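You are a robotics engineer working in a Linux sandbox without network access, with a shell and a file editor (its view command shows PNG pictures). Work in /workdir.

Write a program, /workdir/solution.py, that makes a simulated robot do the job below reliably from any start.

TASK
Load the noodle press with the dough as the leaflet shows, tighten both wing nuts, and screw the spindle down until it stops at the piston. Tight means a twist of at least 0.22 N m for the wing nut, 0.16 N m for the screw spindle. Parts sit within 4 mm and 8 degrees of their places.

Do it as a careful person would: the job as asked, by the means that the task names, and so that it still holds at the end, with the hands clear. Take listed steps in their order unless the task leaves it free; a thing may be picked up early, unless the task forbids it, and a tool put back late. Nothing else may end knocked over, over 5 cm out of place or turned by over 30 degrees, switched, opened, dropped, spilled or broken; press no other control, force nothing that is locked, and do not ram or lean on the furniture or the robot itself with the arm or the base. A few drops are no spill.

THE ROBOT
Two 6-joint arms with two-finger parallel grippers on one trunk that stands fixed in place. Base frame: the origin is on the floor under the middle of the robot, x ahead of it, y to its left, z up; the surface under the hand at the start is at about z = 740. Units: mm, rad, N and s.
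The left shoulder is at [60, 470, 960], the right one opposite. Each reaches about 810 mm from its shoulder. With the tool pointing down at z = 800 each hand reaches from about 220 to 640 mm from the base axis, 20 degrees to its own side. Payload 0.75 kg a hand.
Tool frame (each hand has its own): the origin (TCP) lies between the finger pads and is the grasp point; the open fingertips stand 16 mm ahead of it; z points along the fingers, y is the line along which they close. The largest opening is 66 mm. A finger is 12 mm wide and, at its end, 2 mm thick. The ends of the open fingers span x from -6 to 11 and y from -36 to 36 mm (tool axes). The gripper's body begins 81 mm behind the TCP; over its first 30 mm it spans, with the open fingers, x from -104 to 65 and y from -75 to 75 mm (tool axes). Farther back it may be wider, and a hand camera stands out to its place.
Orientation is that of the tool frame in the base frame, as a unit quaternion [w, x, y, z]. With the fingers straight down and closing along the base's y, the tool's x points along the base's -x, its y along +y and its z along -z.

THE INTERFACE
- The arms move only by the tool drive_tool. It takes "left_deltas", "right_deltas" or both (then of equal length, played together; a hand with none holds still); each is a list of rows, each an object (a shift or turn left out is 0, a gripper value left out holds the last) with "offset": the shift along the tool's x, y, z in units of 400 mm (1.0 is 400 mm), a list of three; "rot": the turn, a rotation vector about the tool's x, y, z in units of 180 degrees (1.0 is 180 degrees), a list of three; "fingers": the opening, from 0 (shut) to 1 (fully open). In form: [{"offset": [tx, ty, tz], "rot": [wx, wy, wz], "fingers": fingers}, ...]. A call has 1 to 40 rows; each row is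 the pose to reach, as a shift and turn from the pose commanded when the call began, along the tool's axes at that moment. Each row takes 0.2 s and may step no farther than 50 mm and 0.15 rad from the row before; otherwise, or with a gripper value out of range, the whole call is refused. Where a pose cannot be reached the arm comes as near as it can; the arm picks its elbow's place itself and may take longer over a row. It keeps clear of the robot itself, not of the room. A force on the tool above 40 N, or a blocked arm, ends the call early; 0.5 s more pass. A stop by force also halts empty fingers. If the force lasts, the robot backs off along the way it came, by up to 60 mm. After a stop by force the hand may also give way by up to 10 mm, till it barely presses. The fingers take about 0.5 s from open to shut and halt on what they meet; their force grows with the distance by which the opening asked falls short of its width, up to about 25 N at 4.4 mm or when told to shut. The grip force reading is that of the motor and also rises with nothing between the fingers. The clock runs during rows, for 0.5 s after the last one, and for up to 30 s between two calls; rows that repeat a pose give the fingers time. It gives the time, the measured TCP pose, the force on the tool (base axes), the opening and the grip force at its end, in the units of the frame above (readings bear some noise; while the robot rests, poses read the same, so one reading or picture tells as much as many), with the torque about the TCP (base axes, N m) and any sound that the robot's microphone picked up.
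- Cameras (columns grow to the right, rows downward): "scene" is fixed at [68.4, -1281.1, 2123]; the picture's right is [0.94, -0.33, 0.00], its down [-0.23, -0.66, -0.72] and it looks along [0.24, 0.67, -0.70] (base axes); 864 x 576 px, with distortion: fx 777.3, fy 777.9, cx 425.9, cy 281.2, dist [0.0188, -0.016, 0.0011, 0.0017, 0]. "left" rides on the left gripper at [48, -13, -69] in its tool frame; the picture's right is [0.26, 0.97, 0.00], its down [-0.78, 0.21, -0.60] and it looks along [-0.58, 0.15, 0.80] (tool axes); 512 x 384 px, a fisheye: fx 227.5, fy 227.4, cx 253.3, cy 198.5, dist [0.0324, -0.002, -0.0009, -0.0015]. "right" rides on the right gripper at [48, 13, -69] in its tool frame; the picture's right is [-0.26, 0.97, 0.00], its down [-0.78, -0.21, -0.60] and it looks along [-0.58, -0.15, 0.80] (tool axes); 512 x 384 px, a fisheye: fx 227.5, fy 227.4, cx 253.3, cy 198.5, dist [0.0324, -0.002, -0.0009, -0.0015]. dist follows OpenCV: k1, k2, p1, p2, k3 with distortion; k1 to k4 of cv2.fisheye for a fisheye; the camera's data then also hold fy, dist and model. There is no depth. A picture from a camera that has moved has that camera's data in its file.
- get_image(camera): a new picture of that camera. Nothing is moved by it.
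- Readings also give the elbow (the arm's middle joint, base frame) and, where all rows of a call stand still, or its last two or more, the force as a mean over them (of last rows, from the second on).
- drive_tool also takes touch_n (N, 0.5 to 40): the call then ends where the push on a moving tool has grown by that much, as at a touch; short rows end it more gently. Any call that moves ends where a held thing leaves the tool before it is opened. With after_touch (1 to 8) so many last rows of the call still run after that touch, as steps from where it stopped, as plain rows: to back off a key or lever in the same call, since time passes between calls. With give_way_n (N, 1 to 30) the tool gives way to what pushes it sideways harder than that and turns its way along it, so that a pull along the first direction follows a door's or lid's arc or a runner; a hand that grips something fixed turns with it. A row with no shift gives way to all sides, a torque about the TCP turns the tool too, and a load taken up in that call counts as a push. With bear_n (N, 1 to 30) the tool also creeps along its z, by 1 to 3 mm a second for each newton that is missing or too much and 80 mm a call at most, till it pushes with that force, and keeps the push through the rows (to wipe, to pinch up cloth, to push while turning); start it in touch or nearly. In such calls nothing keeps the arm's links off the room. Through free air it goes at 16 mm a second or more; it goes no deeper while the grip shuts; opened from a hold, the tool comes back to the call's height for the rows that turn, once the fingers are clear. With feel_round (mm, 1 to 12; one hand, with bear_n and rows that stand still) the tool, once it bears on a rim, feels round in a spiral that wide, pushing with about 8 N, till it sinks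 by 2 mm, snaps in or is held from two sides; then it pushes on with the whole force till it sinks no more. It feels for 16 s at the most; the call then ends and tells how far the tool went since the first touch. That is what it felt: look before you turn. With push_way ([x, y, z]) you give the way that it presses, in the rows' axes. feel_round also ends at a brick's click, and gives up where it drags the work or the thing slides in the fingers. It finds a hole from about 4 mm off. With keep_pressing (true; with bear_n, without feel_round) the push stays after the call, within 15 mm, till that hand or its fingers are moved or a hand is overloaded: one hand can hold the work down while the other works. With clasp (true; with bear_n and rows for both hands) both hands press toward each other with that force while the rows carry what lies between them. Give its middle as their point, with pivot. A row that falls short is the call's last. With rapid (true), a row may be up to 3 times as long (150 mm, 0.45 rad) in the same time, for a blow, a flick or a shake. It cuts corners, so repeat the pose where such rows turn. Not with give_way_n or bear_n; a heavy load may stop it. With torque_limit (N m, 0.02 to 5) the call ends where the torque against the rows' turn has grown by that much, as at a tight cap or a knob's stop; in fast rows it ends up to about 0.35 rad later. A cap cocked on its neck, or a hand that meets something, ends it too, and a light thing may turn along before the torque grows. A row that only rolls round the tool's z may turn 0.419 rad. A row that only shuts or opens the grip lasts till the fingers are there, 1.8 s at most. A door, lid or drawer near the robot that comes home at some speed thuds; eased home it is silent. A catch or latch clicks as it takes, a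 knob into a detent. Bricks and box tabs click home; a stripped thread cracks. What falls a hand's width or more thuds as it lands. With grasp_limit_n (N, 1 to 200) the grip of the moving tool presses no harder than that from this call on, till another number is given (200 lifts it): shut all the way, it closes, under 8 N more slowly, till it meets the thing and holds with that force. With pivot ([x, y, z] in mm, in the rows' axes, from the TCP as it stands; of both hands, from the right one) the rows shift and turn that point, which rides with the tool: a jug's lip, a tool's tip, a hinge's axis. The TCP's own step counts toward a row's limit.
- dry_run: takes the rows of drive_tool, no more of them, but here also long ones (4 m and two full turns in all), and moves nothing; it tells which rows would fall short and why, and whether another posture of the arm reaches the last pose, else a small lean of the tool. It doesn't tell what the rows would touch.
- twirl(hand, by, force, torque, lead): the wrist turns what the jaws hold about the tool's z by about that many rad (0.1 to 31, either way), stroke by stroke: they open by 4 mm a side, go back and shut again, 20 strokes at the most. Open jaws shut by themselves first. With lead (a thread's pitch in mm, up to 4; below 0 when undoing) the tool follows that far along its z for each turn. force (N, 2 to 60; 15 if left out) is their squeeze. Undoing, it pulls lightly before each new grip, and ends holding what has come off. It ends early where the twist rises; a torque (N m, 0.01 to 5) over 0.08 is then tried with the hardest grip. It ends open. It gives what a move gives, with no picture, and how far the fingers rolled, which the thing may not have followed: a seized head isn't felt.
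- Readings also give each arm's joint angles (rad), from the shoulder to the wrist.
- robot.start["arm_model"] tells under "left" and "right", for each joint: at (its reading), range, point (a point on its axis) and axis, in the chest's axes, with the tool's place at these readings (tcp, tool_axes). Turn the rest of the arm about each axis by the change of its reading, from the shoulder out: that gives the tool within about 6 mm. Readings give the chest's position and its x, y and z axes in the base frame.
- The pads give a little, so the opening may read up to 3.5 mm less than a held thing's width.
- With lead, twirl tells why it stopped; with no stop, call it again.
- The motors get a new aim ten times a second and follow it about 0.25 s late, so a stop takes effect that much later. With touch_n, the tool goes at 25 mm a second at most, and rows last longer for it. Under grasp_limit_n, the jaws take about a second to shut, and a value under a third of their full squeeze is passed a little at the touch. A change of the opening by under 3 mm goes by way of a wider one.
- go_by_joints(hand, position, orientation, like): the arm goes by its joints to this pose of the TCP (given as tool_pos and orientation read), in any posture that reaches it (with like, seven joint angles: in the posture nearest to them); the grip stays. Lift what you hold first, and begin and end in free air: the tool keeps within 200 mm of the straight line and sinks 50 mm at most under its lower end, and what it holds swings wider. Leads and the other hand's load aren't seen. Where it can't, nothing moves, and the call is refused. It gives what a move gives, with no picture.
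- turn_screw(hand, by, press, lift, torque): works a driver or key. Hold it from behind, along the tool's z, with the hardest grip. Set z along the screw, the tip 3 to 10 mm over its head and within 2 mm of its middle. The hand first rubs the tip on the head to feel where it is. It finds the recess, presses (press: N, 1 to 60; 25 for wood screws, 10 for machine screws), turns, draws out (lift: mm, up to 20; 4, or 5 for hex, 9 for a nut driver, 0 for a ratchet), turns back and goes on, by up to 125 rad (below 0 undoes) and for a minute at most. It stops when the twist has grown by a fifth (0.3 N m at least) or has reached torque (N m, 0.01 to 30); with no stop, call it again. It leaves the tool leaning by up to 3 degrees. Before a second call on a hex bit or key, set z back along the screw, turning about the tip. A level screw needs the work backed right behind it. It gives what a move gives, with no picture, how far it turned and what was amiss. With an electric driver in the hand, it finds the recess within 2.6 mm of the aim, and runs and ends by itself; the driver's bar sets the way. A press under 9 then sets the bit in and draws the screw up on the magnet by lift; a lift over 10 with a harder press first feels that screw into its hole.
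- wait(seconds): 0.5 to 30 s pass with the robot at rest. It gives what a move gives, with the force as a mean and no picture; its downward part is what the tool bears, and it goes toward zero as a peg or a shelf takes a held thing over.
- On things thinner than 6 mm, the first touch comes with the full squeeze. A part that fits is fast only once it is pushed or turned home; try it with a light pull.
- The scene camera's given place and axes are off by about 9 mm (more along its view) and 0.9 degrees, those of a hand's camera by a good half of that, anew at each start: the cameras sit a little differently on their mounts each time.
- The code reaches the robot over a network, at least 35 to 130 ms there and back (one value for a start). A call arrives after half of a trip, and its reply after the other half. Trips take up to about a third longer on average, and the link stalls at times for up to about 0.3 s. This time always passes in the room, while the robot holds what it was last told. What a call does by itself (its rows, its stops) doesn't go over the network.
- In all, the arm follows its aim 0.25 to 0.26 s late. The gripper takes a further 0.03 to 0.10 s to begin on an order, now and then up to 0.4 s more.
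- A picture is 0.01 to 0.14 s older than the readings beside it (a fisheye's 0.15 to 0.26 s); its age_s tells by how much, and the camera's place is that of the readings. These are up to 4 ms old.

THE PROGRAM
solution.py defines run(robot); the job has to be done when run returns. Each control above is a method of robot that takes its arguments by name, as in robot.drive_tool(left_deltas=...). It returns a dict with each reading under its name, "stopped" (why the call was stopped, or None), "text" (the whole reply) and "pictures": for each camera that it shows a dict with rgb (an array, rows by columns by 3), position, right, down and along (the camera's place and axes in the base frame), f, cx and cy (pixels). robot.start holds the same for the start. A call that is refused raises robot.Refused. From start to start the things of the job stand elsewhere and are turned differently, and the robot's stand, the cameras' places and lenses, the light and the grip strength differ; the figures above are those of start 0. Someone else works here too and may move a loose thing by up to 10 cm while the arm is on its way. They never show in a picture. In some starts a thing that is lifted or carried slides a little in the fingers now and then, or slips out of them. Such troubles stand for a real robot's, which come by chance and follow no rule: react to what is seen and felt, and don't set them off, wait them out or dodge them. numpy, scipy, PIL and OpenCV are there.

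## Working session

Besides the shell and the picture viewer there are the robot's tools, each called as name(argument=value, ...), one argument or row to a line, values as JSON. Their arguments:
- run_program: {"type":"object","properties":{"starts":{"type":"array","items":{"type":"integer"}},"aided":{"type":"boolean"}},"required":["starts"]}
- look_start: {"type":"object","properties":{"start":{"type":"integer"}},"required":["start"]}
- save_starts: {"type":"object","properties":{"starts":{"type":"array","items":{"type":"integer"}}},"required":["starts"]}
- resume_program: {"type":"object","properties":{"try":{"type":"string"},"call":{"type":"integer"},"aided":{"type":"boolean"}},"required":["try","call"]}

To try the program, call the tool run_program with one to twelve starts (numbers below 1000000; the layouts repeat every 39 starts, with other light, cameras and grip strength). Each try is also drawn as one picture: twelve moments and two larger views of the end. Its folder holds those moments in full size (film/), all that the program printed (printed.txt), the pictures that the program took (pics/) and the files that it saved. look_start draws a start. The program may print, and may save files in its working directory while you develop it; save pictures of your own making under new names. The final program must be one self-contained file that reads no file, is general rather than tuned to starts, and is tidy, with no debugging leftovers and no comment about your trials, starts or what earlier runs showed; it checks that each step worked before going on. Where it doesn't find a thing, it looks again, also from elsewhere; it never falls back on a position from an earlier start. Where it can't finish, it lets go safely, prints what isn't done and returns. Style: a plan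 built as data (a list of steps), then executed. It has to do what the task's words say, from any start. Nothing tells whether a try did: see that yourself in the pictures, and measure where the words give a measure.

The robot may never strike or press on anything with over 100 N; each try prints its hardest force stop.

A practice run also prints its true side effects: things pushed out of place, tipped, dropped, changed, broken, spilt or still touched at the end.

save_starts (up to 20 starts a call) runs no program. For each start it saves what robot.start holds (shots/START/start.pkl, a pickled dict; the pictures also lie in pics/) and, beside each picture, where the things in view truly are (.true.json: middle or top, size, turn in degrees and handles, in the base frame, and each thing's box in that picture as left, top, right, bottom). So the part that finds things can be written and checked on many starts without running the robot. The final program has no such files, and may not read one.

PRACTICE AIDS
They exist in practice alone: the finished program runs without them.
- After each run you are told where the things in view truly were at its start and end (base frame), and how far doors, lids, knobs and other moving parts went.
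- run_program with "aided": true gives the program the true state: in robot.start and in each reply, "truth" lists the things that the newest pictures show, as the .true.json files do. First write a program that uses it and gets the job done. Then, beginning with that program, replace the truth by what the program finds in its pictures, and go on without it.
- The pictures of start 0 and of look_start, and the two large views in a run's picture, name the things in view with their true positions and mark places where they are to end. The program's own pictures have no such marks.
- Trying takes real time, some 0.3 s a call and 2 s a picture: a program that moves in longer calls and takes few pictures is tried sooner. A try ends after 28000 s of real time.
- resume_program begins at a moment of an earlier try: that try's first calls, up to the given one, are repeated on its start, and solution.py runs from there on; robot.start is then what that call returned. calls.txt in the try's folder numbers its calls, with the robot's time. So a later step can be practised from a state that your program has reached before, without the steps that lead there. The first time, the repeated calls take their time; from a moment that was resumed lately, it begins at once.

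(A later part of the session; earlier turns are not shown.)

```bash
cd /workdir && cat arm.py world.py
```

```text
from geo import *
from kin import *
from est import *


# ---------------------------------------------------------------- driving the arms

OPEN = 66.0


class Trouble(Exception):
    """A step has gone wrong in a way that another try may mend."""


class Slipped(Trouble):
    """The held thing has left the fingers."""


class Misplaced(Trouble):
    """A thing is not where it should be."""


def lifted(pose, height):
    return nudge(pose, shift_of(Z * height))


def between(start, end, count):
    step = gap(end, start)
    return [nudge(start, step * (k + 1) / count) for k in range(count)]


def rows_needed(start, end, shift=45.0, spin=0.14):
    step = gap(end, start)
    return math.ceil(max(np.linalg.norm(step[:3]) / shift, np.linalg.norm(step[3:]) / spin, 1e-6))


class Arm:
    """One arm's last order, and how its soft joints sag under its weight and stick, in mrad."""

    SAG = np.array([0, 10.0, 11.1, 31.7, 14.0, -13.0])
    FRICTION, FRICTION_BY_LOAD = np.array([4.6, 2.9, 3.4, 0.7, 1.0, 5.2]), np.array([0, 4.8, 3.7, 12.3, 6.6, 28.0])

    def __init__(self, hand, reply):
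        self.hand, self.trim, self.adrift = hand, np.zeros(6), True
        self.command = read_pose(reply, hand)
        self.aim, self.way = joints_for(hand, self.command), np.zeros(6)

    def order(self, joints):
        """The pose to command so that the joints, coming from the last aim, end at these readings."""
        self.way, self.aim = np.clip(self.way + (joints - self.aim) / 0.003, -1, 1), joints
        tool, points, axes = chain(self.hand, joints)
        load = np.sum(np.cross(Z, carry(tool, (-15, 0, -105)) - points) * axes, axis=1) / 300
        load[1] += 0.8 * np.cross(Z, points[2] - points[1]) @ axes[1] / 300
        lag = (self.FRICTION + self.FRICTION_BY_LOAD * np.abs(load)) * self.way - self.SAG * load
        return chain(self.hand, joints + self.trim + lag / 1000)[0]

    def halt(self, before, after):
        """Guess the command that a stop leaves: the arm stays as far from it as it was before the call."""
        self.aim, self.adrift = joints_for(self.hand, after), True
        self.command = chain(self.hand, self.aim + joints_for(self.hand, self.command) - joints_for(self.hand, before))[0]


class Body:
    """The robot, moved and read in true poses."""

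    def __init__(self, robot, estimate):
        self.robot, self.estimate, self.reply = robot, estimate, robot.start
        self.arms = {hand: Arm(hand, robot.start) for hand in SIDE}

    def tool(self, hand):
        return self.estimate.tool(hand, read_joints(self.reply, hand), read_pose(self.reply, hand))

    def aimed(self, hand):
        return chain(hand, self.arms[hand].aim + self.estimate.offsets(hand))[0]

    def width(self, hand):
        return self.reply[hand + '_grip_width']

    def look(self, hand):
        picture = Picture(self.robot.get_image(camera=hand)['pictures'][hand])
        return View(hand, picture, read_joints(self.reply, hand), read_pose(self.reply, hand), self.width(hand))

    def anchor(self, hand):
        """Give the arm an absolute order for where it stands, since rows only ever tell it changes."""
        arm = self.arms[hand]
        command = arm.order(joints_for(hand, read_pose(self.reply, hand)))
        self.reply = self.robot.go_by_joints(
            hand=hand, position=command[:3, 3].tolist(), like=self.reply[hand + '_joint angles'],
            orientation=np.roll(Rotation.from_matrix(command[:3, :3]).as_quat(), 1).tolist())
        arm.command, arm.adrift = command, False

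    def drive(self, commands, opening=None, **options):
        """Send each hand's list of commanded poses as rows; gives whether a limit on the torque ended them."""
        for first in range(0, max(map(len, commands.values())), 40):
            for hand, poses in commands.items():
                steps = [inverse(self.arms[hand].command) @ pose for pose in poses[first:first + 40]]
                options[hand + '_deltas'] = [
                    {'offset': np.round(step[:3, 3] / 400, 9).tolist(), 'rot': np.round(turn_of(step) / math.pi, 9).tolist(),
                     **({} if opening is None else {'fingers': min(opening / OPEN, 1.0)})} for step in steps]
            before, self.reply = self.reply, self.robot.drive_tool(**options)
            stopped = self.reply['stopped']
            for hand, poses in commands.items():
                if stopped:
                    self.arms[hand].halt(read_pose(before, hand), read_pose(self.reply, hand))
                else:
                    self.arms[hand].command = poses[first:first + 40][-1]
            if stopped and 'torque grew' in stopped:
                return True
            if stopped:
                raise (Slipped if 'left the tool' in stopped else Trouble)(stopped)
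        return False

    def follow(self, paths, opening=None, **options):
        """Take each hand through its list of true poses, a row for each."""
        commands = {hand: [self.arms[hand].command] for hand in paths}
        for poses in zip(*paths.values()):
            orders = {hand: self.arms[hand].order(joints_for(hand, pose) - self.estimate.offsets(hand))
                      for hand, pose in zip(paths, poses)}
            count = max(rows_needed(commands[hand][-1], order) for hand, order in orders.items())
            for hand, order in orders.items():
                commands[hand] += between(commands[hand][-1], order, count)
        self.drive({hand: poses[1:] for hand, poses in commands.items()}, opening, **options)

    def line(self, hand, end, pace=15.0, opening=None):
        start = self.aimed(hand)
        self.follow({hand: between(start, end, rows_needed(start, end, pace, 0.1)) + [end]}, opening)

    def alight(self, hand, end, hop=10.0):
        """Come down to a pose from a little above, which takes up the joints' play alike each time; gives the miss."""
        start, top = self.aimed(hand), lifted(end, hop)
        down = between(top, end, max(4, math.ceil(hop / 4)))
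        self.follow({hand: between(start, top, rows_needed(start, top, 12.0, 0.1)) + [top] + down + [end]})
        return gap(self.tool(hand), end)

    def learn(self, hand, share=0.5):
        """Allow for a share of what the arm, at rest in free air, falls short of its aim."""
        arm = self.arms[hand]
        arm.trim += share * np.clip(arm.aim - joints_for(hand, read_pose(self.reply, hand)), -0.015, 0.015)

    def settle(self, hand, end, across, upward, hop=10.0):
        """Alight until the miss is within these bounds, or nearly enough after some tries."""
        for count in range(6):
            miss, slack = self.alight(hand, end, hop if count == 0 else 10.0), 1 + 0.15 * count
            if math.hypot(*miss[:2]) < across * slack and abs(miss[2]) < upward * slack:
                break
            self.learn(hand)
        return miss

    def grip(self, hands, opening, force=200):
        self.drive({hand: [self.arms[hand].command] * 2 for hand in hands}, opening, grasp_limit_n=force)

    def roll(self, hand, angle, pace=0.4, **options):
        """Turn the last joint alone, clockwise as seen along the fingers."""
        arm, count = self.arms[hand], int(abs(angle) / pace) + 1
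        arm.aim = arm.aim - SIDE[hand] * angle * np.eye(6)[5]
        return self.drive({hand: [arm.command @ upright(0, 0, 0, angle * (k + 1) / count) for k in range(count)]}, **options)
from geo import *
from kin import *
from est import *
from parts import *
from find import *


# ---------------------------------------------------------------- what is known to be where

SURE, SURE_OF_DOUGH = 0.4, 0.28
HOLD_DOUBTS = ((0.4, 0.3, 0.4, 0.003, 0.004, 0.004), (1.2, 0.5, 1.2, 0.01, 0.03, 0.015), (3, 0.8, 3, 0.02, 0.08, 0.03))
AT_REST = np.array([1, 1, 0.3, 0.002, 0.002, 1])


class World:
    """The things found so far: those on the table, those that ride on the stand, and the one in a hand."""

    def __init__(self, estimate):
        self.estimate, self.slots, self.riders, self.edge = estimate, {}, {}, GRID_X[0]
        self.hand = self.held = self.hold = self.first_hold = None

    def at(self, name):
        return self.at('stand') @ self.riders[name] if name in self.riders else self.estimate.pose(self.slots[name])

    def things(self):
        return {name: self.at(name) for name in (*self.slots, *(self.riders if 'stand' in self.slots else ()))}

    def forget(self, name):
        self.slots.pop(name, None)
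        self.riders.pop(name, None)

    def expect_at(self, name, pose, shift, spin):
        """Take a thing to rest within about shift and spin of this pose, whatever was seen of it before."""
        self.slots[name] = self.estimate.add(pose, AT_REST * [shift, shift, 1, 1, 1, spin], self.slots.get(name))

    def scene(self, view, *skip):
        """The fingers and the known things, in a view's camera frame."""
        back, mount = inverse(self.estimate.camera(view)), inverse(self.estimate.mount(view.hand))
        scene = [(SHAPES[kind_of(name)], back @ pose) for name, pose in self.things().items() if name not in skip]
        if self.hand == view.hand and self.held not in skip:
            scene.append((SHAPES[kind_of(self.held)], mount @ self.hold))
        return scene + [(fingers_shape(view.width), mount)]

    def sight(self, view, name, least=SURE):
        """Look for a thing on the table near where it is expected, take in what is seen, and give how well it fits."""
        pose, spread = self.estimate.expect(view, self.slots[name])
        seen, share, information = hunt(view.picture, SHAPES[kind_of(name)], pose, spread, self.scene(view, name))
        if share > least:
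            self.estimate.note(view, self.slots[name], seen, information)
        return share

    def seen_on(self, view, name, carrier, pose, doubt):
        """A thing's pose on its carrier, whose own pose is in the camera's frame, and how well its outline fits."""
        spread = block_diag(carrier[:3, :3], carrier[:3, :3]) * doubt
        seen, share, _ = hunt(view.picture, IN_SHADE[kind_of(name)], carrier @ pose, spread, self.scene(view, name))
        return inverse(carrier) @ seen, share

    def find_on(self, view, name, carrier, pose, doubts):
        """A thing's pose on its carrier, or None, and whether it has moved: a wider doubt has to fit clearly better."""
        best, least, moved = None, SURE_OF_DOUGH if name == 'dough' else SURE, False
        for count, doubt in enumerate(doubts):
            seen, share = self.seen_on(view, name, carrier, pose, np.array(doubt))
            if share > least:
                best, moved = seen, count > 0
            least = max(least, share + 0.07)
            if least > 0.85:
                break
        return best, moved

    def take_hold(self, hand, name, hold):
        self.forget(name)
        self.hand, self.held, self.hold, self.first_hold = hand, name, hold, hold

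    def sight_held(self, view):
        hold, moved = self.find_on(view, self.held, inverse(self.estimate.mount(view.hand)), self.first_hold, HOLD_DOUBTS)
        if hold is not None:
            self.hold, self.first_hold = hold, hold if moved else self.first_hold
        return hold is not None

    def sight_rider(self, view, name, spin):
        doubts = [(0.25, 0.25, 0.5, 0.004, 0.004, spin), (0.7, 0.7, 1.5, 0.025, 0.025, 2 * spin), (2, 2, 4, 0.06, 0.06, 4 * spin)]
        pose, _ = self.find_on(view, name, inverse(self.estimate.camera(view)) @ self.at('stand'), self.riders[name], doubts)
        if pose is not None:
            self.riders[name] = pose
        return pose is not None

    def best_views(self, views, name, pose):
        """The views in the order of how much of a thing's outline they would show at that pose, and how large."""
        def merit(view):
            seen = inverse(self.estimate.camera(view)) @ pose
            edges = Edges(view.picture, SHAPES[kind_of(name)], seen, self.scene(view, name))
            return len(edges.points) / np.linalg.norm(seen[:3, 3])
        return sorted(views, key=merit, reverse=True)

    def sights(self, views, *skip):
        sights = []
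        for view in views:
            camera, clear = self.estimate.camera(view), unhidden(view.picture, self.scene(view, *skip))
            sights.append((view.picture, camera, clear, likeness(view.picture, camera, clear)))
        return sights

    def free_cells(self, kind):
        """The cells of the grid where a thing of this kind may be: on the table, near enough, and not in another."""
        near = np.min([np.linalg.norm(GRID - shoulder(hand) * [1, 1, 0], axis=-1) for hand in SIDE], axis=0)
        free = (GRID[..., 0] > self.edge + 8) & (np.abs(GRID[..., 1]) < 620) & (near < (950 if kind == 'leaflet' else 790))
        for name, pose in self.things().items():
            if name in ('barrel', 'dough', 'piston'):
                free &= np.linalg.norm(GRID[..., :2] - pose[:2, 3], axis=-1) > 36
        return free

    def find(self, name, views, checks=None):
        """Search the table for a thing in some views and prove it in the checks; gives whether it was found."""
        kind, checks = kind_of(name), checks or views
        self.forget(name)
        sights, free = self.sights(views, *['block'] * (kind in ('disc', 'spindle'))), self.free_cells(kind)
        guesses = [(score, pose, 0.08 if period else 1e-3) for rest, period in RESTS[kind]
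                   for pose, score in likely_poses(sights, kind, rest, period, free, 4)]
        best, shift = (SURE + 0.15, None, None), 10 if kind == 'leaflet' else 3
        for score, pose, spin in sorted(guesses, key=lambda guess: -guess[0])[:5]:
            self.expect_at(name, pose, shift, spin)
            share = np.mean([self.sight(view, name, 1) for view in self.best_views(checks, name, pose)[:3]])
            best = max(best, (share + 0.5 * score, pose, spin), key=lambda entry: entry[0])
            if share > 0.7:
                break
        _, pose, spin = best
        if pose is None:
            self.forget(name)
            return False
        self.expect_at(name, pose, shift, spin)
        for view in self.best_views(checks, name, pose)[:3]:
            self.sight(view, name)
        return True
```

```bash
cd /workdir && cat plan.py debug.py
```

```text
from geo import *
from kin import *
from parts import *
from arm import *


# ---------------------------------------------------------------- room to move

PLATE = box(IRON, (-500, -640, 0), (197, 640, 862))
TENT = Hull(DOUGH, [(x, y, z) for y in (-212, 212) for x, z in ((-98, 0), (75, 268), (100, 0))])
AMPLE, RISE = 12.0, 35.0


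@functools.lru_cache(None)
def hand_shape(hand, width):
    """The gripper with its camera and the wrist behind it: the faces of each convex piece, and points on their edges."""
    y = -13 * SIDE[hand]
    solids = [solid for solid in fingers_shape(width) if isinstance(solid, Hull)][::2]
    solids += [box(FINGER, (-27, k * (width / 2 + 7), -80), (28, k * (width / 2 + 27), -41)) for k in (-1, 1)]
    solids += [box(FINGER, low, high) for low, high in (
        ((-25, -75, -105), (25, 75, -76)), ((25, y - 15, -98), (66, y + 15, -72)),
        ((-38, -38, -235), (38, 38, -85)), ((-113, -25, -145), (-35, 25, -97)))]
    firsts = np.cumsum([0] + [len(solid.faces) for solid in solids[:-1]])
    return np.vstack([solid.faces for solid in solids]), firsts, skin(solids, 40.0)


def comfort(hand, pose, far=597.0):
    """How easily an arm holds a pose: zero at best, and very low where it can't."""
    q, span = np.abs(joints_for(hand, pose)), stretch(hand, pose)
    if not (215 < span < far and q[3] < 2.8 and 0.25 < q[4] < 2.1 and q[5] < 2.9):
        return -999.0
    return -0.7 * q[3] - 0.2 * q[5] - max(0.0, span - 560) / 15


class Room:
    """All that a hand has to keep clear of."""

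    def __init__(self, things, *skip):
        self.points = np.vstack([-1e3 * Z] + [carry(pose, SKINS[kind_of(name)]) for name, pose in things.items()
                                              if name not in skip + ('leaflet',)])
        self.tree = cKDTree(self.points)
        self.walls = [PLATE.faces] + ([TENT.faces @ inverse(things['leaflet'])] if 'leaflet' in things else [])

    def off_walls(self, points):
        return min((points @ faces[:, :3].T + faces[:, 3]).max(axis=1).min() for faces in self.walls)

    def round(self, points, far=30.0):
        """How near some points come to anything but the table."""
        return min(self.tree.query(points, distance_upper_bound=far)[0].min(), self.off_walls(points), far)

    def round_hand(self, hand, pose, width):
        """How near the gripper and the forearm come to anything; the fingertips may come close to the table."""
        faces, firsts, edges = hand_shape(hand, round(width))
        points = carry(inverse(pose), self.points)
        points = points[(points[:, 2] < 40) & (np.abs(points[:, 1]) < 100) & (np.abs(points[:, 0] + 25) < 115)]
        depths = np.maximum.reduceat(points @ faces[:, :3].T + faces[:, 3], firsts, axis=1)
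        elbow, wrist = chain(hand, joints_for(hand, pose))[1][2:4]
        outer = carry(pose, edges)
        return min(depths.min(initial=25.0), self.off_walls(outer), self.round(np.linspace(wrist, elbow, 8), 70.0) - 42,
                   (outer[:, 2] - TABLE + 10 * (edges[:, 2] > 0)).min())

    def merit(self, hand, poses, width):
        """How good some poses are to pass through, by the least room and the least comfort among them."""
        ease = min(comfort(hand, pose, 601) for pose in poses)
        return ease if ease < -99 else ease / 2 + min([AMPLE] + [self.round_hand(hand, pose, width) for pose in poses])


def eased(poses, shift=38.0, spin=0.125):
    """Where along a list of poses, from 0 to 1, the rows lie that start and end gently."""
    steps = np.array([gap(b, a) for a, b in zip(poses, poses[1:])])
    cost = np.maximum(np.linalg.norm(steps[:, :3], axis=1) / shift, np.linalg.norm(steps[:, 3:], axis=1) / spin)
    run = np.r_[0, np.cumsum(cost + 1e-6)]
    count = np.arange(1, math.ceil(run[-1]) + 4)
    speed = np.minimum(np.minimum(count, count[::-1]), 3)
    return np.interp(np.cumsum(speed) / speed.sum() * run[-1], run, np.linspace(0, 1, len(poses)))


ARCHES = sorted(itertools.product((0, 50, 110, 190, 300), (0, 110, 240), (0, 130)), key=sum)


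def arch(hand, start, end, height, back, inward):
    """Rows along a curve in the joints' space that bulges up, back along the tool, and in toward the shoulder."""
    top = max(start[2, 3], end[2, 3]) + height
    handles = [nudge(pose, shift_of(min(top - pose[2, 3], 2.5 * height) * Z - back * pose[:3, 2]
                                    - inward * unit((pose[:3, 3] - shoulder(hand)) * [1, 1, 0]))) for pose in (start, end)]
    knots = np.array([joints_for(hand, pose) for pose in (start, *handles, end)])

    def along(times):
        return [chain(hand, np.array([(1 - t) ** 3, 3 * t * (1 - t) ** 2, 3 * t * t * (1 - t), t ** 3]) @ knots)[0] for t in times]

    return along(eased(along(np.linspace(0, 1, 25))))


def plan_route(room, hand, start, end, width, load=None):
    """Rows along a low arch that leaves room for the hand and for the points of its load, slower where it is tight."""
    def room_at(pose):
        q, points = np.abs(joints_for(hand, pose)), None if load is None else carry(pose, load)
        free = np.inf if load is None else min(room.round(points), points[:, 2].min() - TABLE)
        return min(free, room.round_hand(hand, pose, width)) - 99 * (q[4] < 0.12 or max(q[3], q[5]) > 3.0)

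    ends, best = [(pose, min(room_at(pose), 8.0)) for pose in (start, end)], (-np.inf, None, None, None)
    for bulge in ARCHES:
        if -sum(bulge) / 70 < best[0]:
            break
        poses = arch(hand, start, end, *bulge)
        frees = [room_at(pose) for pose in poses]
        needs = [min(22.0, *(free - 1 + 0.12 * np.linalg.norm(gap(pose, other)[:3]) for other, free in ends)) for pose in poses]
        spare = min(np.subtract(frees, needs))
        best = max(best, (min(spare, 0) - sum(bulge) / 70, spare, poses, frees), key=lambda entry: entry[0])
    _, spare, poses, frees = best
    if spare < -12:
        raise Trouble('no clear way for the %s hand' % hand)
    return [row for a, b, free in zip([start] + poses, poses, frees) for row in between(a, b, rows_needed(a, b, max(2 * free - 10, 10), 1))]


def viewpoints(room, hand, place, distance=160.0):
    """Poses from which a hand's camera sees a place, each from another side."""
    toward, poses = bearing(hand, place), []
    for swing, aside in ((0, 0), (1.3, -0.7), (-1.3, 0.7)):
        for lean, back in itertools.product(np.arange(0.2, 1.0, 0.1), (distance, distance + 60, distance + 120)):
            pose = pointing(place, toward + swing, lean, toward + aside) @ frame(-Z * back)
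            if comfort(hand, pose) > -99 and room.round_hand(hand, pose, OPEN) > 22:
                poses.append(pose)
                break
    return poses


# ---------------------------------------------------------------- how each part is held, and where it goes

Grip = namedtuple('Grip', 'tips ahead width opening release force ways')
GRIPS = {
    'disc': Grip(-3, 11.5, 53, 66, 63, 200, 24),
    'barrel': Grip(50, 8, 53.6, 66, 62, 200, 24),
    'dough': Grip(29, 8, 44, 62, 53, 15, 24),
    'piston': Grip(27, 8, 17.8, 42, 28, 200, 24),
    'bar': Grip(2, 11, 25, 46, 38, 200, 2),
    'nut': Grip(3, 10, 17.7, 40, 34, 200, 2),
    'spindle': Grip(68, 6, 18, 44, 34, 200, 2),
}

Seat = namedtuple('Seat', 'on y entry release rest play yaws')
ANY_YAW = np.radians(np.arange(-180, 180, 10))
SEATS = {
    'disc': Seat('stand', 0, RING_TOP, RING_TOP + 4.5, LEDGE, 1.2, ANY_YAW),
    'barrel': Seat('stand', 0, RING_TOP, 85.5, 87, 0.9, ANY_YAW),
    'dough': Seat('barrel', 0, 157, 138, 87, 2.5, ANY_YAW),
    'piston': Seat('barrel', 0, 157, 134, 132, 0.9, ANY_YAW),
    'bar': Seat('stand', 0, STUD_TOP, SHOULDER - 0.5, SHOULDER, 0.9, np.radians([-90, 90])),
    'nut 1': Seat('stand', STUD_SPACING, STUD_TOP, 201, 202, 0.8, np.radians([-120, -90, -60])),
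    'nut 2': Seat('stand', -STUD_SPACING, STUD_TOP, 201, 202, 0.8, np.radians([60, 90, 120])),
    'spindle': Seat('bar', 0, 201, 187, 188, 1.0, ANY_YAW),
}
Carry = namedtuple('Carry', 'merit hand spin grasp yaw')


def pinch(tips, ahead, lean, side=0.0, pad=4.0):
    """The tool's pose on a thing's axis: fingertips at that height, closing along y, leant about y and then about x."""
    axes = turn(X * side) @ pointing((0, 0, 0), 0, lean)[:3, :3]
    lowest = min((axes @ [x, 0, 15.3])[2] for x in (-1, 9))
    return frame(Z * (tips - lowest + 14 * abs(side)) - axes @ [pad, 0, ahead] * [1, 1, 0], axes)


def off_table(pose):
    """The tool's pose, raised as far as its fingertips need to clear the table."""
    return lifted(pose, max(0.0, TABLE + 1 - carry(pose, [(-1, 0, 15.3), (9, 0, 15.3)])[:, 2].min()))


def seat_pose(things, name, height, yaw):
    """A part's pose at that height over its seat."""
    stand, seat = things['stand'], SEATS[name]
    x, y, _ = carry(inverse(stand), things[seat.on][:3, 3])
    return stand @ upright(x, y + seat.y, height, yaw)


def plan_put(room, things, name, hand, hold):
    """The best turn of a held part on its seat, after its merit."""
    seat = SEATS[name]
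    heights = seat.release + 6, seat.release + RISE, seat.entry + 25
    return max((room.merit(hand, [seat_pose(things, name, height, yaw) @ inverse(hold) for height in heights],
                           GRIPS[kind_of(name)].release), yaw) for yaw in seat.yaws)


def plan_carry(things, name, least=-6.0, hands=tuple(SIDE), to_seat=True):
    """The hand and the grasp that leave the most room where a part is taken and where it goes, with the least lean."""
    grip, room, best = GRIPS[kind_of(name)], Room(things, name), Carry(least, None, None, None, None)
    leans = [(abs(lean) / 12 + 1.5 * (lean > 10) + abs(side) / 2.5, math.radians(lean), math.radians(side))
             for lean in range(-63, 64, 7) for side in ((0, -6, 6, -12, 12) if grip.ways == 2 else (0,))]
    for (cost, lean, side), hand in itertools.product(sorted(leans), hands):
        if AMPLE - cost < best.merit + 0.5:
            break
        grasp = pinch(grip.tips, grip.ahead, lean, side)
        takes = {spin: off_table(things[name] @ upright(0, 0, 0, spin) @ grasp)
                 for spin in np.arange(grip.ways) * 2 * math.pi / grip.ways}
        merits = {spin: room.merit(hand, [pose, lifted(pose, RISE)], grip.opening) for spin, pose in takes.items()}
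        if max(merits.values()) - cost > best.merit:
            merit, yaw = plan_put(room, things, name, hand, inverse(grasp)) if to_seat else (AMPLE, 0.0)
            roll = joints_for(hand, seat_pose(things, name, SEATS[name].entry, yaw) @ grasp)[5]
            spin = max(takes, key=lambda spin: merits[spin] - 0.5 * abs(joints_for(hand, takes[spin])[5] - roll))
            best = max(best, Carry(min(merit, merits[spin]) - cost, hand, spin, grasp, yaw), key=lambda plan: plan.merit)
    return best


# ---------------------------------------------------------------- sliding the press

POST_OPENING, BACK_OFF = 38.0, 45.0


def slide_path(corners, pace=12.0):
    """The stand's poses from corner to corner, a row for each."""
    return [pose for a, b in zip(corners, corners[1:]) for pose in between(a, b, rows_needed(a, b, pace, 0.05))]


def with_stand_at(things, riders, pose):
    moved = pose @ inverse(things['stand'])
    return {name: moved @ place if name == 'stand' or name in riders else place for name, place in things.items()}


def plan_post_grasp(things, riders, hand, corners):
    """The best grasp on a hand's post for the whole way, in the stand's frame, after its merit."""
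    side, best = SIDE[hand], (-99.0, None)
    path = corners[:1] + slide_path(corners, 60.0)
    rooms = [Room(with_stand_at(things, riders, pose)) for pose in path]
    for height, lean, heading in itertools.product((135, 120), (-40, -55, -70, 40, 55, 70), range(35, 111, 15)):
        yaw = math.radians(-side * heading + 180 * (lean < 0))
        grasp = upright(0, side * STUD_SPACING, 0, yaw) @ pinch(height, 6, math.radians(lean))
        merit = np.inf
        for k, (room, pose) in enumerate(zip(rooms, path)):
            backs = (0, BACK_OFF) if k in (0, len(path) - 1) else (0,)
            merit = min(merit, room.merit(hand, [pose @ grasp @ frame(-Z * back) for back in backs], POST_OPENING))
            if merit <= best[0]:
                break
        best = max(best, (merit, grasp), key=lambda entry: entry[0])
    return best


def ways_between(start, goal):
    """The stand's ways to a goal, as lists of corners: straight, or round one corner."""
    return ([start, goal], [start, upright(goal[0, 3], start[1, 3], TABLE, yaw_of(start)), goal],
            [start, upright(start[0, 3], goal[1, 3], TABLE, yaw_of(goal)), goal])


def swept(corners):
    """Points of the stand's lower part all along a way."""
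    legs = SKINS['stand'][SKINS['stand'][:, 2] < 100][::3]
    return np.vstack([carry(pose, legs) for pose in slide_path(corners)[1:] + corners[-1:]])


def in_the_way(things, names, corners):
    """Those of the named things that the stand would come too near on its way."""
    points, first = swept(corners), carry(corners[0], SKINS['stand'])
    rooms = {name: Room({name: things[name]}) for name in names}
    return [name for name, room in rooms.items() if room.round(points) < min(14.0, room.round(first) - 1)]


def plan_holds(things, riders, corners):
    """Each hand's grasp for sliding the stand along a way, or None."""
    grasps = {hand: plan_post_grasp(things, riders, hand, corners) for hand in SIDE}
    return {hand: grasp for hand, (_, grasp) in grasps.items()} if all(merit > 2 for merit, _ in grasps.values()) else None


def in_screwing_reach(stand, slack=0.0):
    """Whether the right hand, pointing straight down, reaches both studs and well over the spindle."""
    spots = carry(stand, [(0, STUD_SPACING, 245), (0, -STUD_SPACING, 245), (0, 0, 305)])
    return all(380 < stretch('right', pointing(spot, 0)) < 592 + slack for spot in spots)


def work_spots(start, edge):
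    """Places for the stand where the right hand can screw, with all feet on the table; the nearest first."""
    steps = lattice((shift_of(X), 260, 27), (shift_of(Y), 300, 31), (spin_of(Z), 0.25, 3))
    spots = (nudge(start, step) for step in sorted(steps, key=lambda step: np.linalg.norm(step[:2]) + 60 * abs(step[5])))
    return (spot for spot in spots if in_screwing_reach(spot) and carry(spot, SKINS['stand'])[:, 0].min() > edge + 18)


SMALL_PARTS = ('bar', 'nut 1', 'nut 2')


def plan_work_spot(things, riders, edge):
    """The way to a place where the rest can be fitted, and the small parts that have to be set aside for it."""
    others, best = [name for name in things if name != 'stand' and name not in riders], (np.inf, None, None)
    for count, spot in enumerate(itertools.islice(work_spots(things['stand'], edge), 40)):
        if count > best[0]:
            break
        layout = with_stand_at(things, riders, spot)
        ways = [(in_the_way(things, others, corners), corners) for corners in ways_between(things['stand'], spot)]
        ways = [(blockers, corners) for blockers, corners in ways if set(blockers) <= set(SMALL_PARTS)]
        if not ways:
            continue
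        blockers, corners = min(ways, key=lambda way: len(way[0]))
        if count + 20 * len(blockers) >= best[0]:
            continue
        for name in SMALL_PARTS:
            if name not in blockers and plan_carry(layout, name, 4.0).hand is None:
                blockers.append(name)
            layout[name] = seat_pose(layout, name, SEATS[name].rest, math.pi / 2)
        cost = count + 20 * len(blockers) + 4 * max(0.0, 6 - plan_carry(layout, 'spindle').merit)
        if cost < best[0] and plan_holds({name: things[name] for name in things if name not in blockers}, riders, corners):
            best = (cost, corners, blockers)
    return best[1:]


def plan_aside(things, name, hand, hold, edge, keep_off=None):
    """A free place on the table to set a held thing down, as near as can be to the hand's easiest reach."""
    room, home = Room(things, name), np.array([370.0, 400.0 * SIDE[hand], TABLE])
    taken = cKDTree(np.vstack([room.points] + ([] if keep_off is None else [keep_off])) * [1, 1, 0])
    steps = lattice((shift_of(X), 210, 15), (shift_of(Y), 210, 15), (spin_of(Z), 2.62, 6))
    for step in sorted(steps, key=lambda step: np.linalg.norm(step[:2])):
        place = nudge(frame(home), step)
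        points, tool = carry(place, SKINS[kind_of(name)]), place @ inverse(hold)
        if (points[:, 0].min() > max(edge + 40, 270) and np.abs(points[:, 1]).max() < 540 and room.off_walls(points) > 50
                and taken.query(points * [1, 1, 0])[0].min() > 45 and room.merit(hand, [tool, lifted(tool, RISE)], OPEN) > 7):
            return place
    return None


# ---------------------------------------------------------------- practice only
import pickle, time, os, traceback, json
np.set_printoptions(precision=1, suppress=True, linewidth=220)
DEG=np.array([1,1,1,57.3,57.3,57.3]); R=math.radians
NAMES={'noodle disc':'disc','press barrel':'barrel','rice dough roll':'dough','piston':'piston','bridge bar':'bar','wing nut':'nut','screw spindle':'spindle','parts block':'block','press stand':'stand'}
LOG=open('trace.txt','w')
def say(*a):
    print(f'#{SPY.n} t{SPY.t:.0f}',*a,file=LOG,flush=True)
def small(r):
    o={k:v for k,v in r.items() if k!='text'}
    if o.get('pictures'): o['pictures']={c:{**p,'rgb':cv2.imencode('.jpg',np.asarray(p['rgb']),[cv2.IMWRITE_JPEG_QUALITY,96,cv2.IMWRITE_JPEG_SAMPLING_FACTOR,cv2.IMWRITE_JPEG_SAMPLING_FACTOR_444])[1]} for c,p in o['pictures'].items()}
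    return o
class Spy:
    def __init__(s,robot): s.r=robot; s.start=robot.start; s.Refused=robot.Refused; s.log=[('start',{},small(robot.start))]; s.n=0; s.t=0; s.truth=robot.start.get('truth'); s.pics=0
    def __getattr__(s,name):
        def call(**kw):
            r=getattr(s.r,name)(**kw); s.n+=1; s.log.append((name,kw,small(r))); s.t=r.get('time',s.t)
            if name=='get_image': s.truth=r.get('truth'); s.pics+=1
            if r.get('stopped') and 'torque grew' not in r['stopped']: say('STOPPED',r['stopped'])
            for l in r['text'].split('\n'):
                if 'sound' in l or 'heard' in l or 'short' in l: say('TEXT',l[:200])
            return r
        return call
    def save(s): pickle.dump(s.log,open('log.pkl','wb'))
def true_of(name,near):
    c=[t for t in SPY.truth or [] if NAMES.get(t['name'])==kind_of(name)]
    if not c: return ''
    t=min(c,key=lambda t:np.linalg.norm(np.array(t['centre'][:2])-near[:2])); st=[t for t in SPY.truth if t['name']=='press stand']
    o=f"TRUE {t['centre'][:2]} z{t['foot_top_z'][0]-740} yaw{t['yaw']} tilt{t['tilt']}"
    return o
def wrap_(cls,name,after):
    f=getattr(cls,name) if cls else globals()[name]
    def g(*a,**k):
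        r=f(*a,**k); after(r,*a,**k); return r
    setattr(cls,name,g) if cls else globals().__setitem__(name,g)
_sight=World.sight
def sight_(s,v,name,least=SURE):
    a=s.at(name); r=_sight(s,v,name,least)
    if least<1: say(f'  sight {name} p{SPY.pics} {r:.2f}',s.at(name)[:2,3],f'{yaw_of(s.at(name))*57.3:.1f} d',gap(s.at(name),a)[:2],true_of(name,a[:3,3]) if name!='stand' else '')
    return r
World.sight=sight_
wrap_(World,'seen_on',lambda r,*a: SHARES.append(round(r[1],2)))
SHARES=[]
def found_(r,s,v,name,c,pose,d):
    P=r[0]; w=s.estimate.camera(v)@c@(pose if P is None else P)
    say(f'  {"held" if name==s.held else "rider"} {name} p{SPY.pics}',*SHARES,*(['NONE'] if P is None else ['MOVED'*r[1]+' d',gap(P,pose)*DEG,'' if name==s.held else P[:3,3]]),f'tilt {tilt_of(w)*57.3:.1f}',true_of(name,w[:3,3])); SHARES.clear()
wrap_(World,'find_on',found_)
wrap_(World,'find',lambda r,s,name,*a: say(' find',name,r))
wrap_(Body,'alight',lambda r,s,h,e,hop=10: say(f'  alight hop{hop:.0f}',r*DEG,'F',s.reply[h+'_force']))
wrap_(Body,'grip',lambda r,s,hs,o,f=200: o==0 and say('  grip',[(s.width(h),s.reply[h+'_finger_force']) for h in hs],'F',[s.reply[h+'_force'] for h in hs]))
wrap_(Body,'roll',lambda r,s,h,a,**k: a>0 and say(f'  roll {a:.2f} stop {r} T',s.reply[h+'_wrist_torque'],'F',s.reply[h+'_force'],'miss',gap(s.tool(h),s.aimed(h))[:3],'w',s.width(h)))
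wrap_(None,'plan_work_spot',lambda r,*a: say(' spot',r[0] and [(c[:2,3],round(yaw_of(c)*57.3)) for c in r[0]],r[1]))
wrap_(Job,'recover',lambda r,s,t: (say('RECOVER',t),print(f'  #{SPY.n} trouble:',t)))
_pc=plan_carry
def plan_carry(things,name,least=-6.0,**k):
    p=_pc(things,name,least,**k)
    if least<0 and p.hand and np.allclose(things['stand'],JOB.world.at('stand')): z=p.grasp[:3,2]; say(f' plan {name} {p.hand} merit {p.merit:.1f} lean {math.degrees(math.atan2(z[0],-z[2])):.0f} side {z[1]*57.3:.0f} yaw {p.yaw*57.3:.0f}')
    return p
class Pk(pickle.Pickler):
    def persistent_id(s,o):
        if o is SPY: return 'SPY'
        if o is JOB.body.reply: return 'SPY'
        return o.__name__ if isinstance(o,type) and globals().get(o.__name__) is o and o.__module__==Pk.__module__ else None
class Un(pickle.Unpickler):
    def persistent_load(s,n): return globals()[n]
def run(robot):
    global SPY,JOB
    SPY=Spy(robot); first=0; cfg=json.load(open('/workdir/cfg.json')); c0=time.process_time()
    if robot.start['time']>0:
        job,first,SPY.n,SPY.pics=Un(open(f"/workdir/runs/{cfg['resume']}.pkl",'rb')).load(); job.body.reply=robot.start; SPY.t=robot.start['time']
    else: job=Job(SPY)
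    JOB=job; marks=[]
    try:
        for k,(words,*step) in list(enumerate(PLAN))[first:cfg.get('last',99)+1]:
            say('STEP',k,words); Pk(open(f'ck{k}.pkl','wb')).dump((job,k,SPY.n,SPY.pics)); marks.append(f'{k}@{SPY.n}')
            trouble=job.attempt(*step)
            if trouble: print('FAILED',words,trouble); say('FAILED',trouble); job.attempt(Job.give_up); break
        else: Pk(open(f'ck{k+1}.pkl','wb')).dump((job,k+1,SPY.n,SPY.pics))
    except Exception: print(traceback.format_exc()[-900:])
    print(' '.join(marks),f'end@{SPY.n} t{SPY.t:.0f} cpu{time.process_time()-c0:.0f} pics{SPY.pics}'); SPY.save()
```

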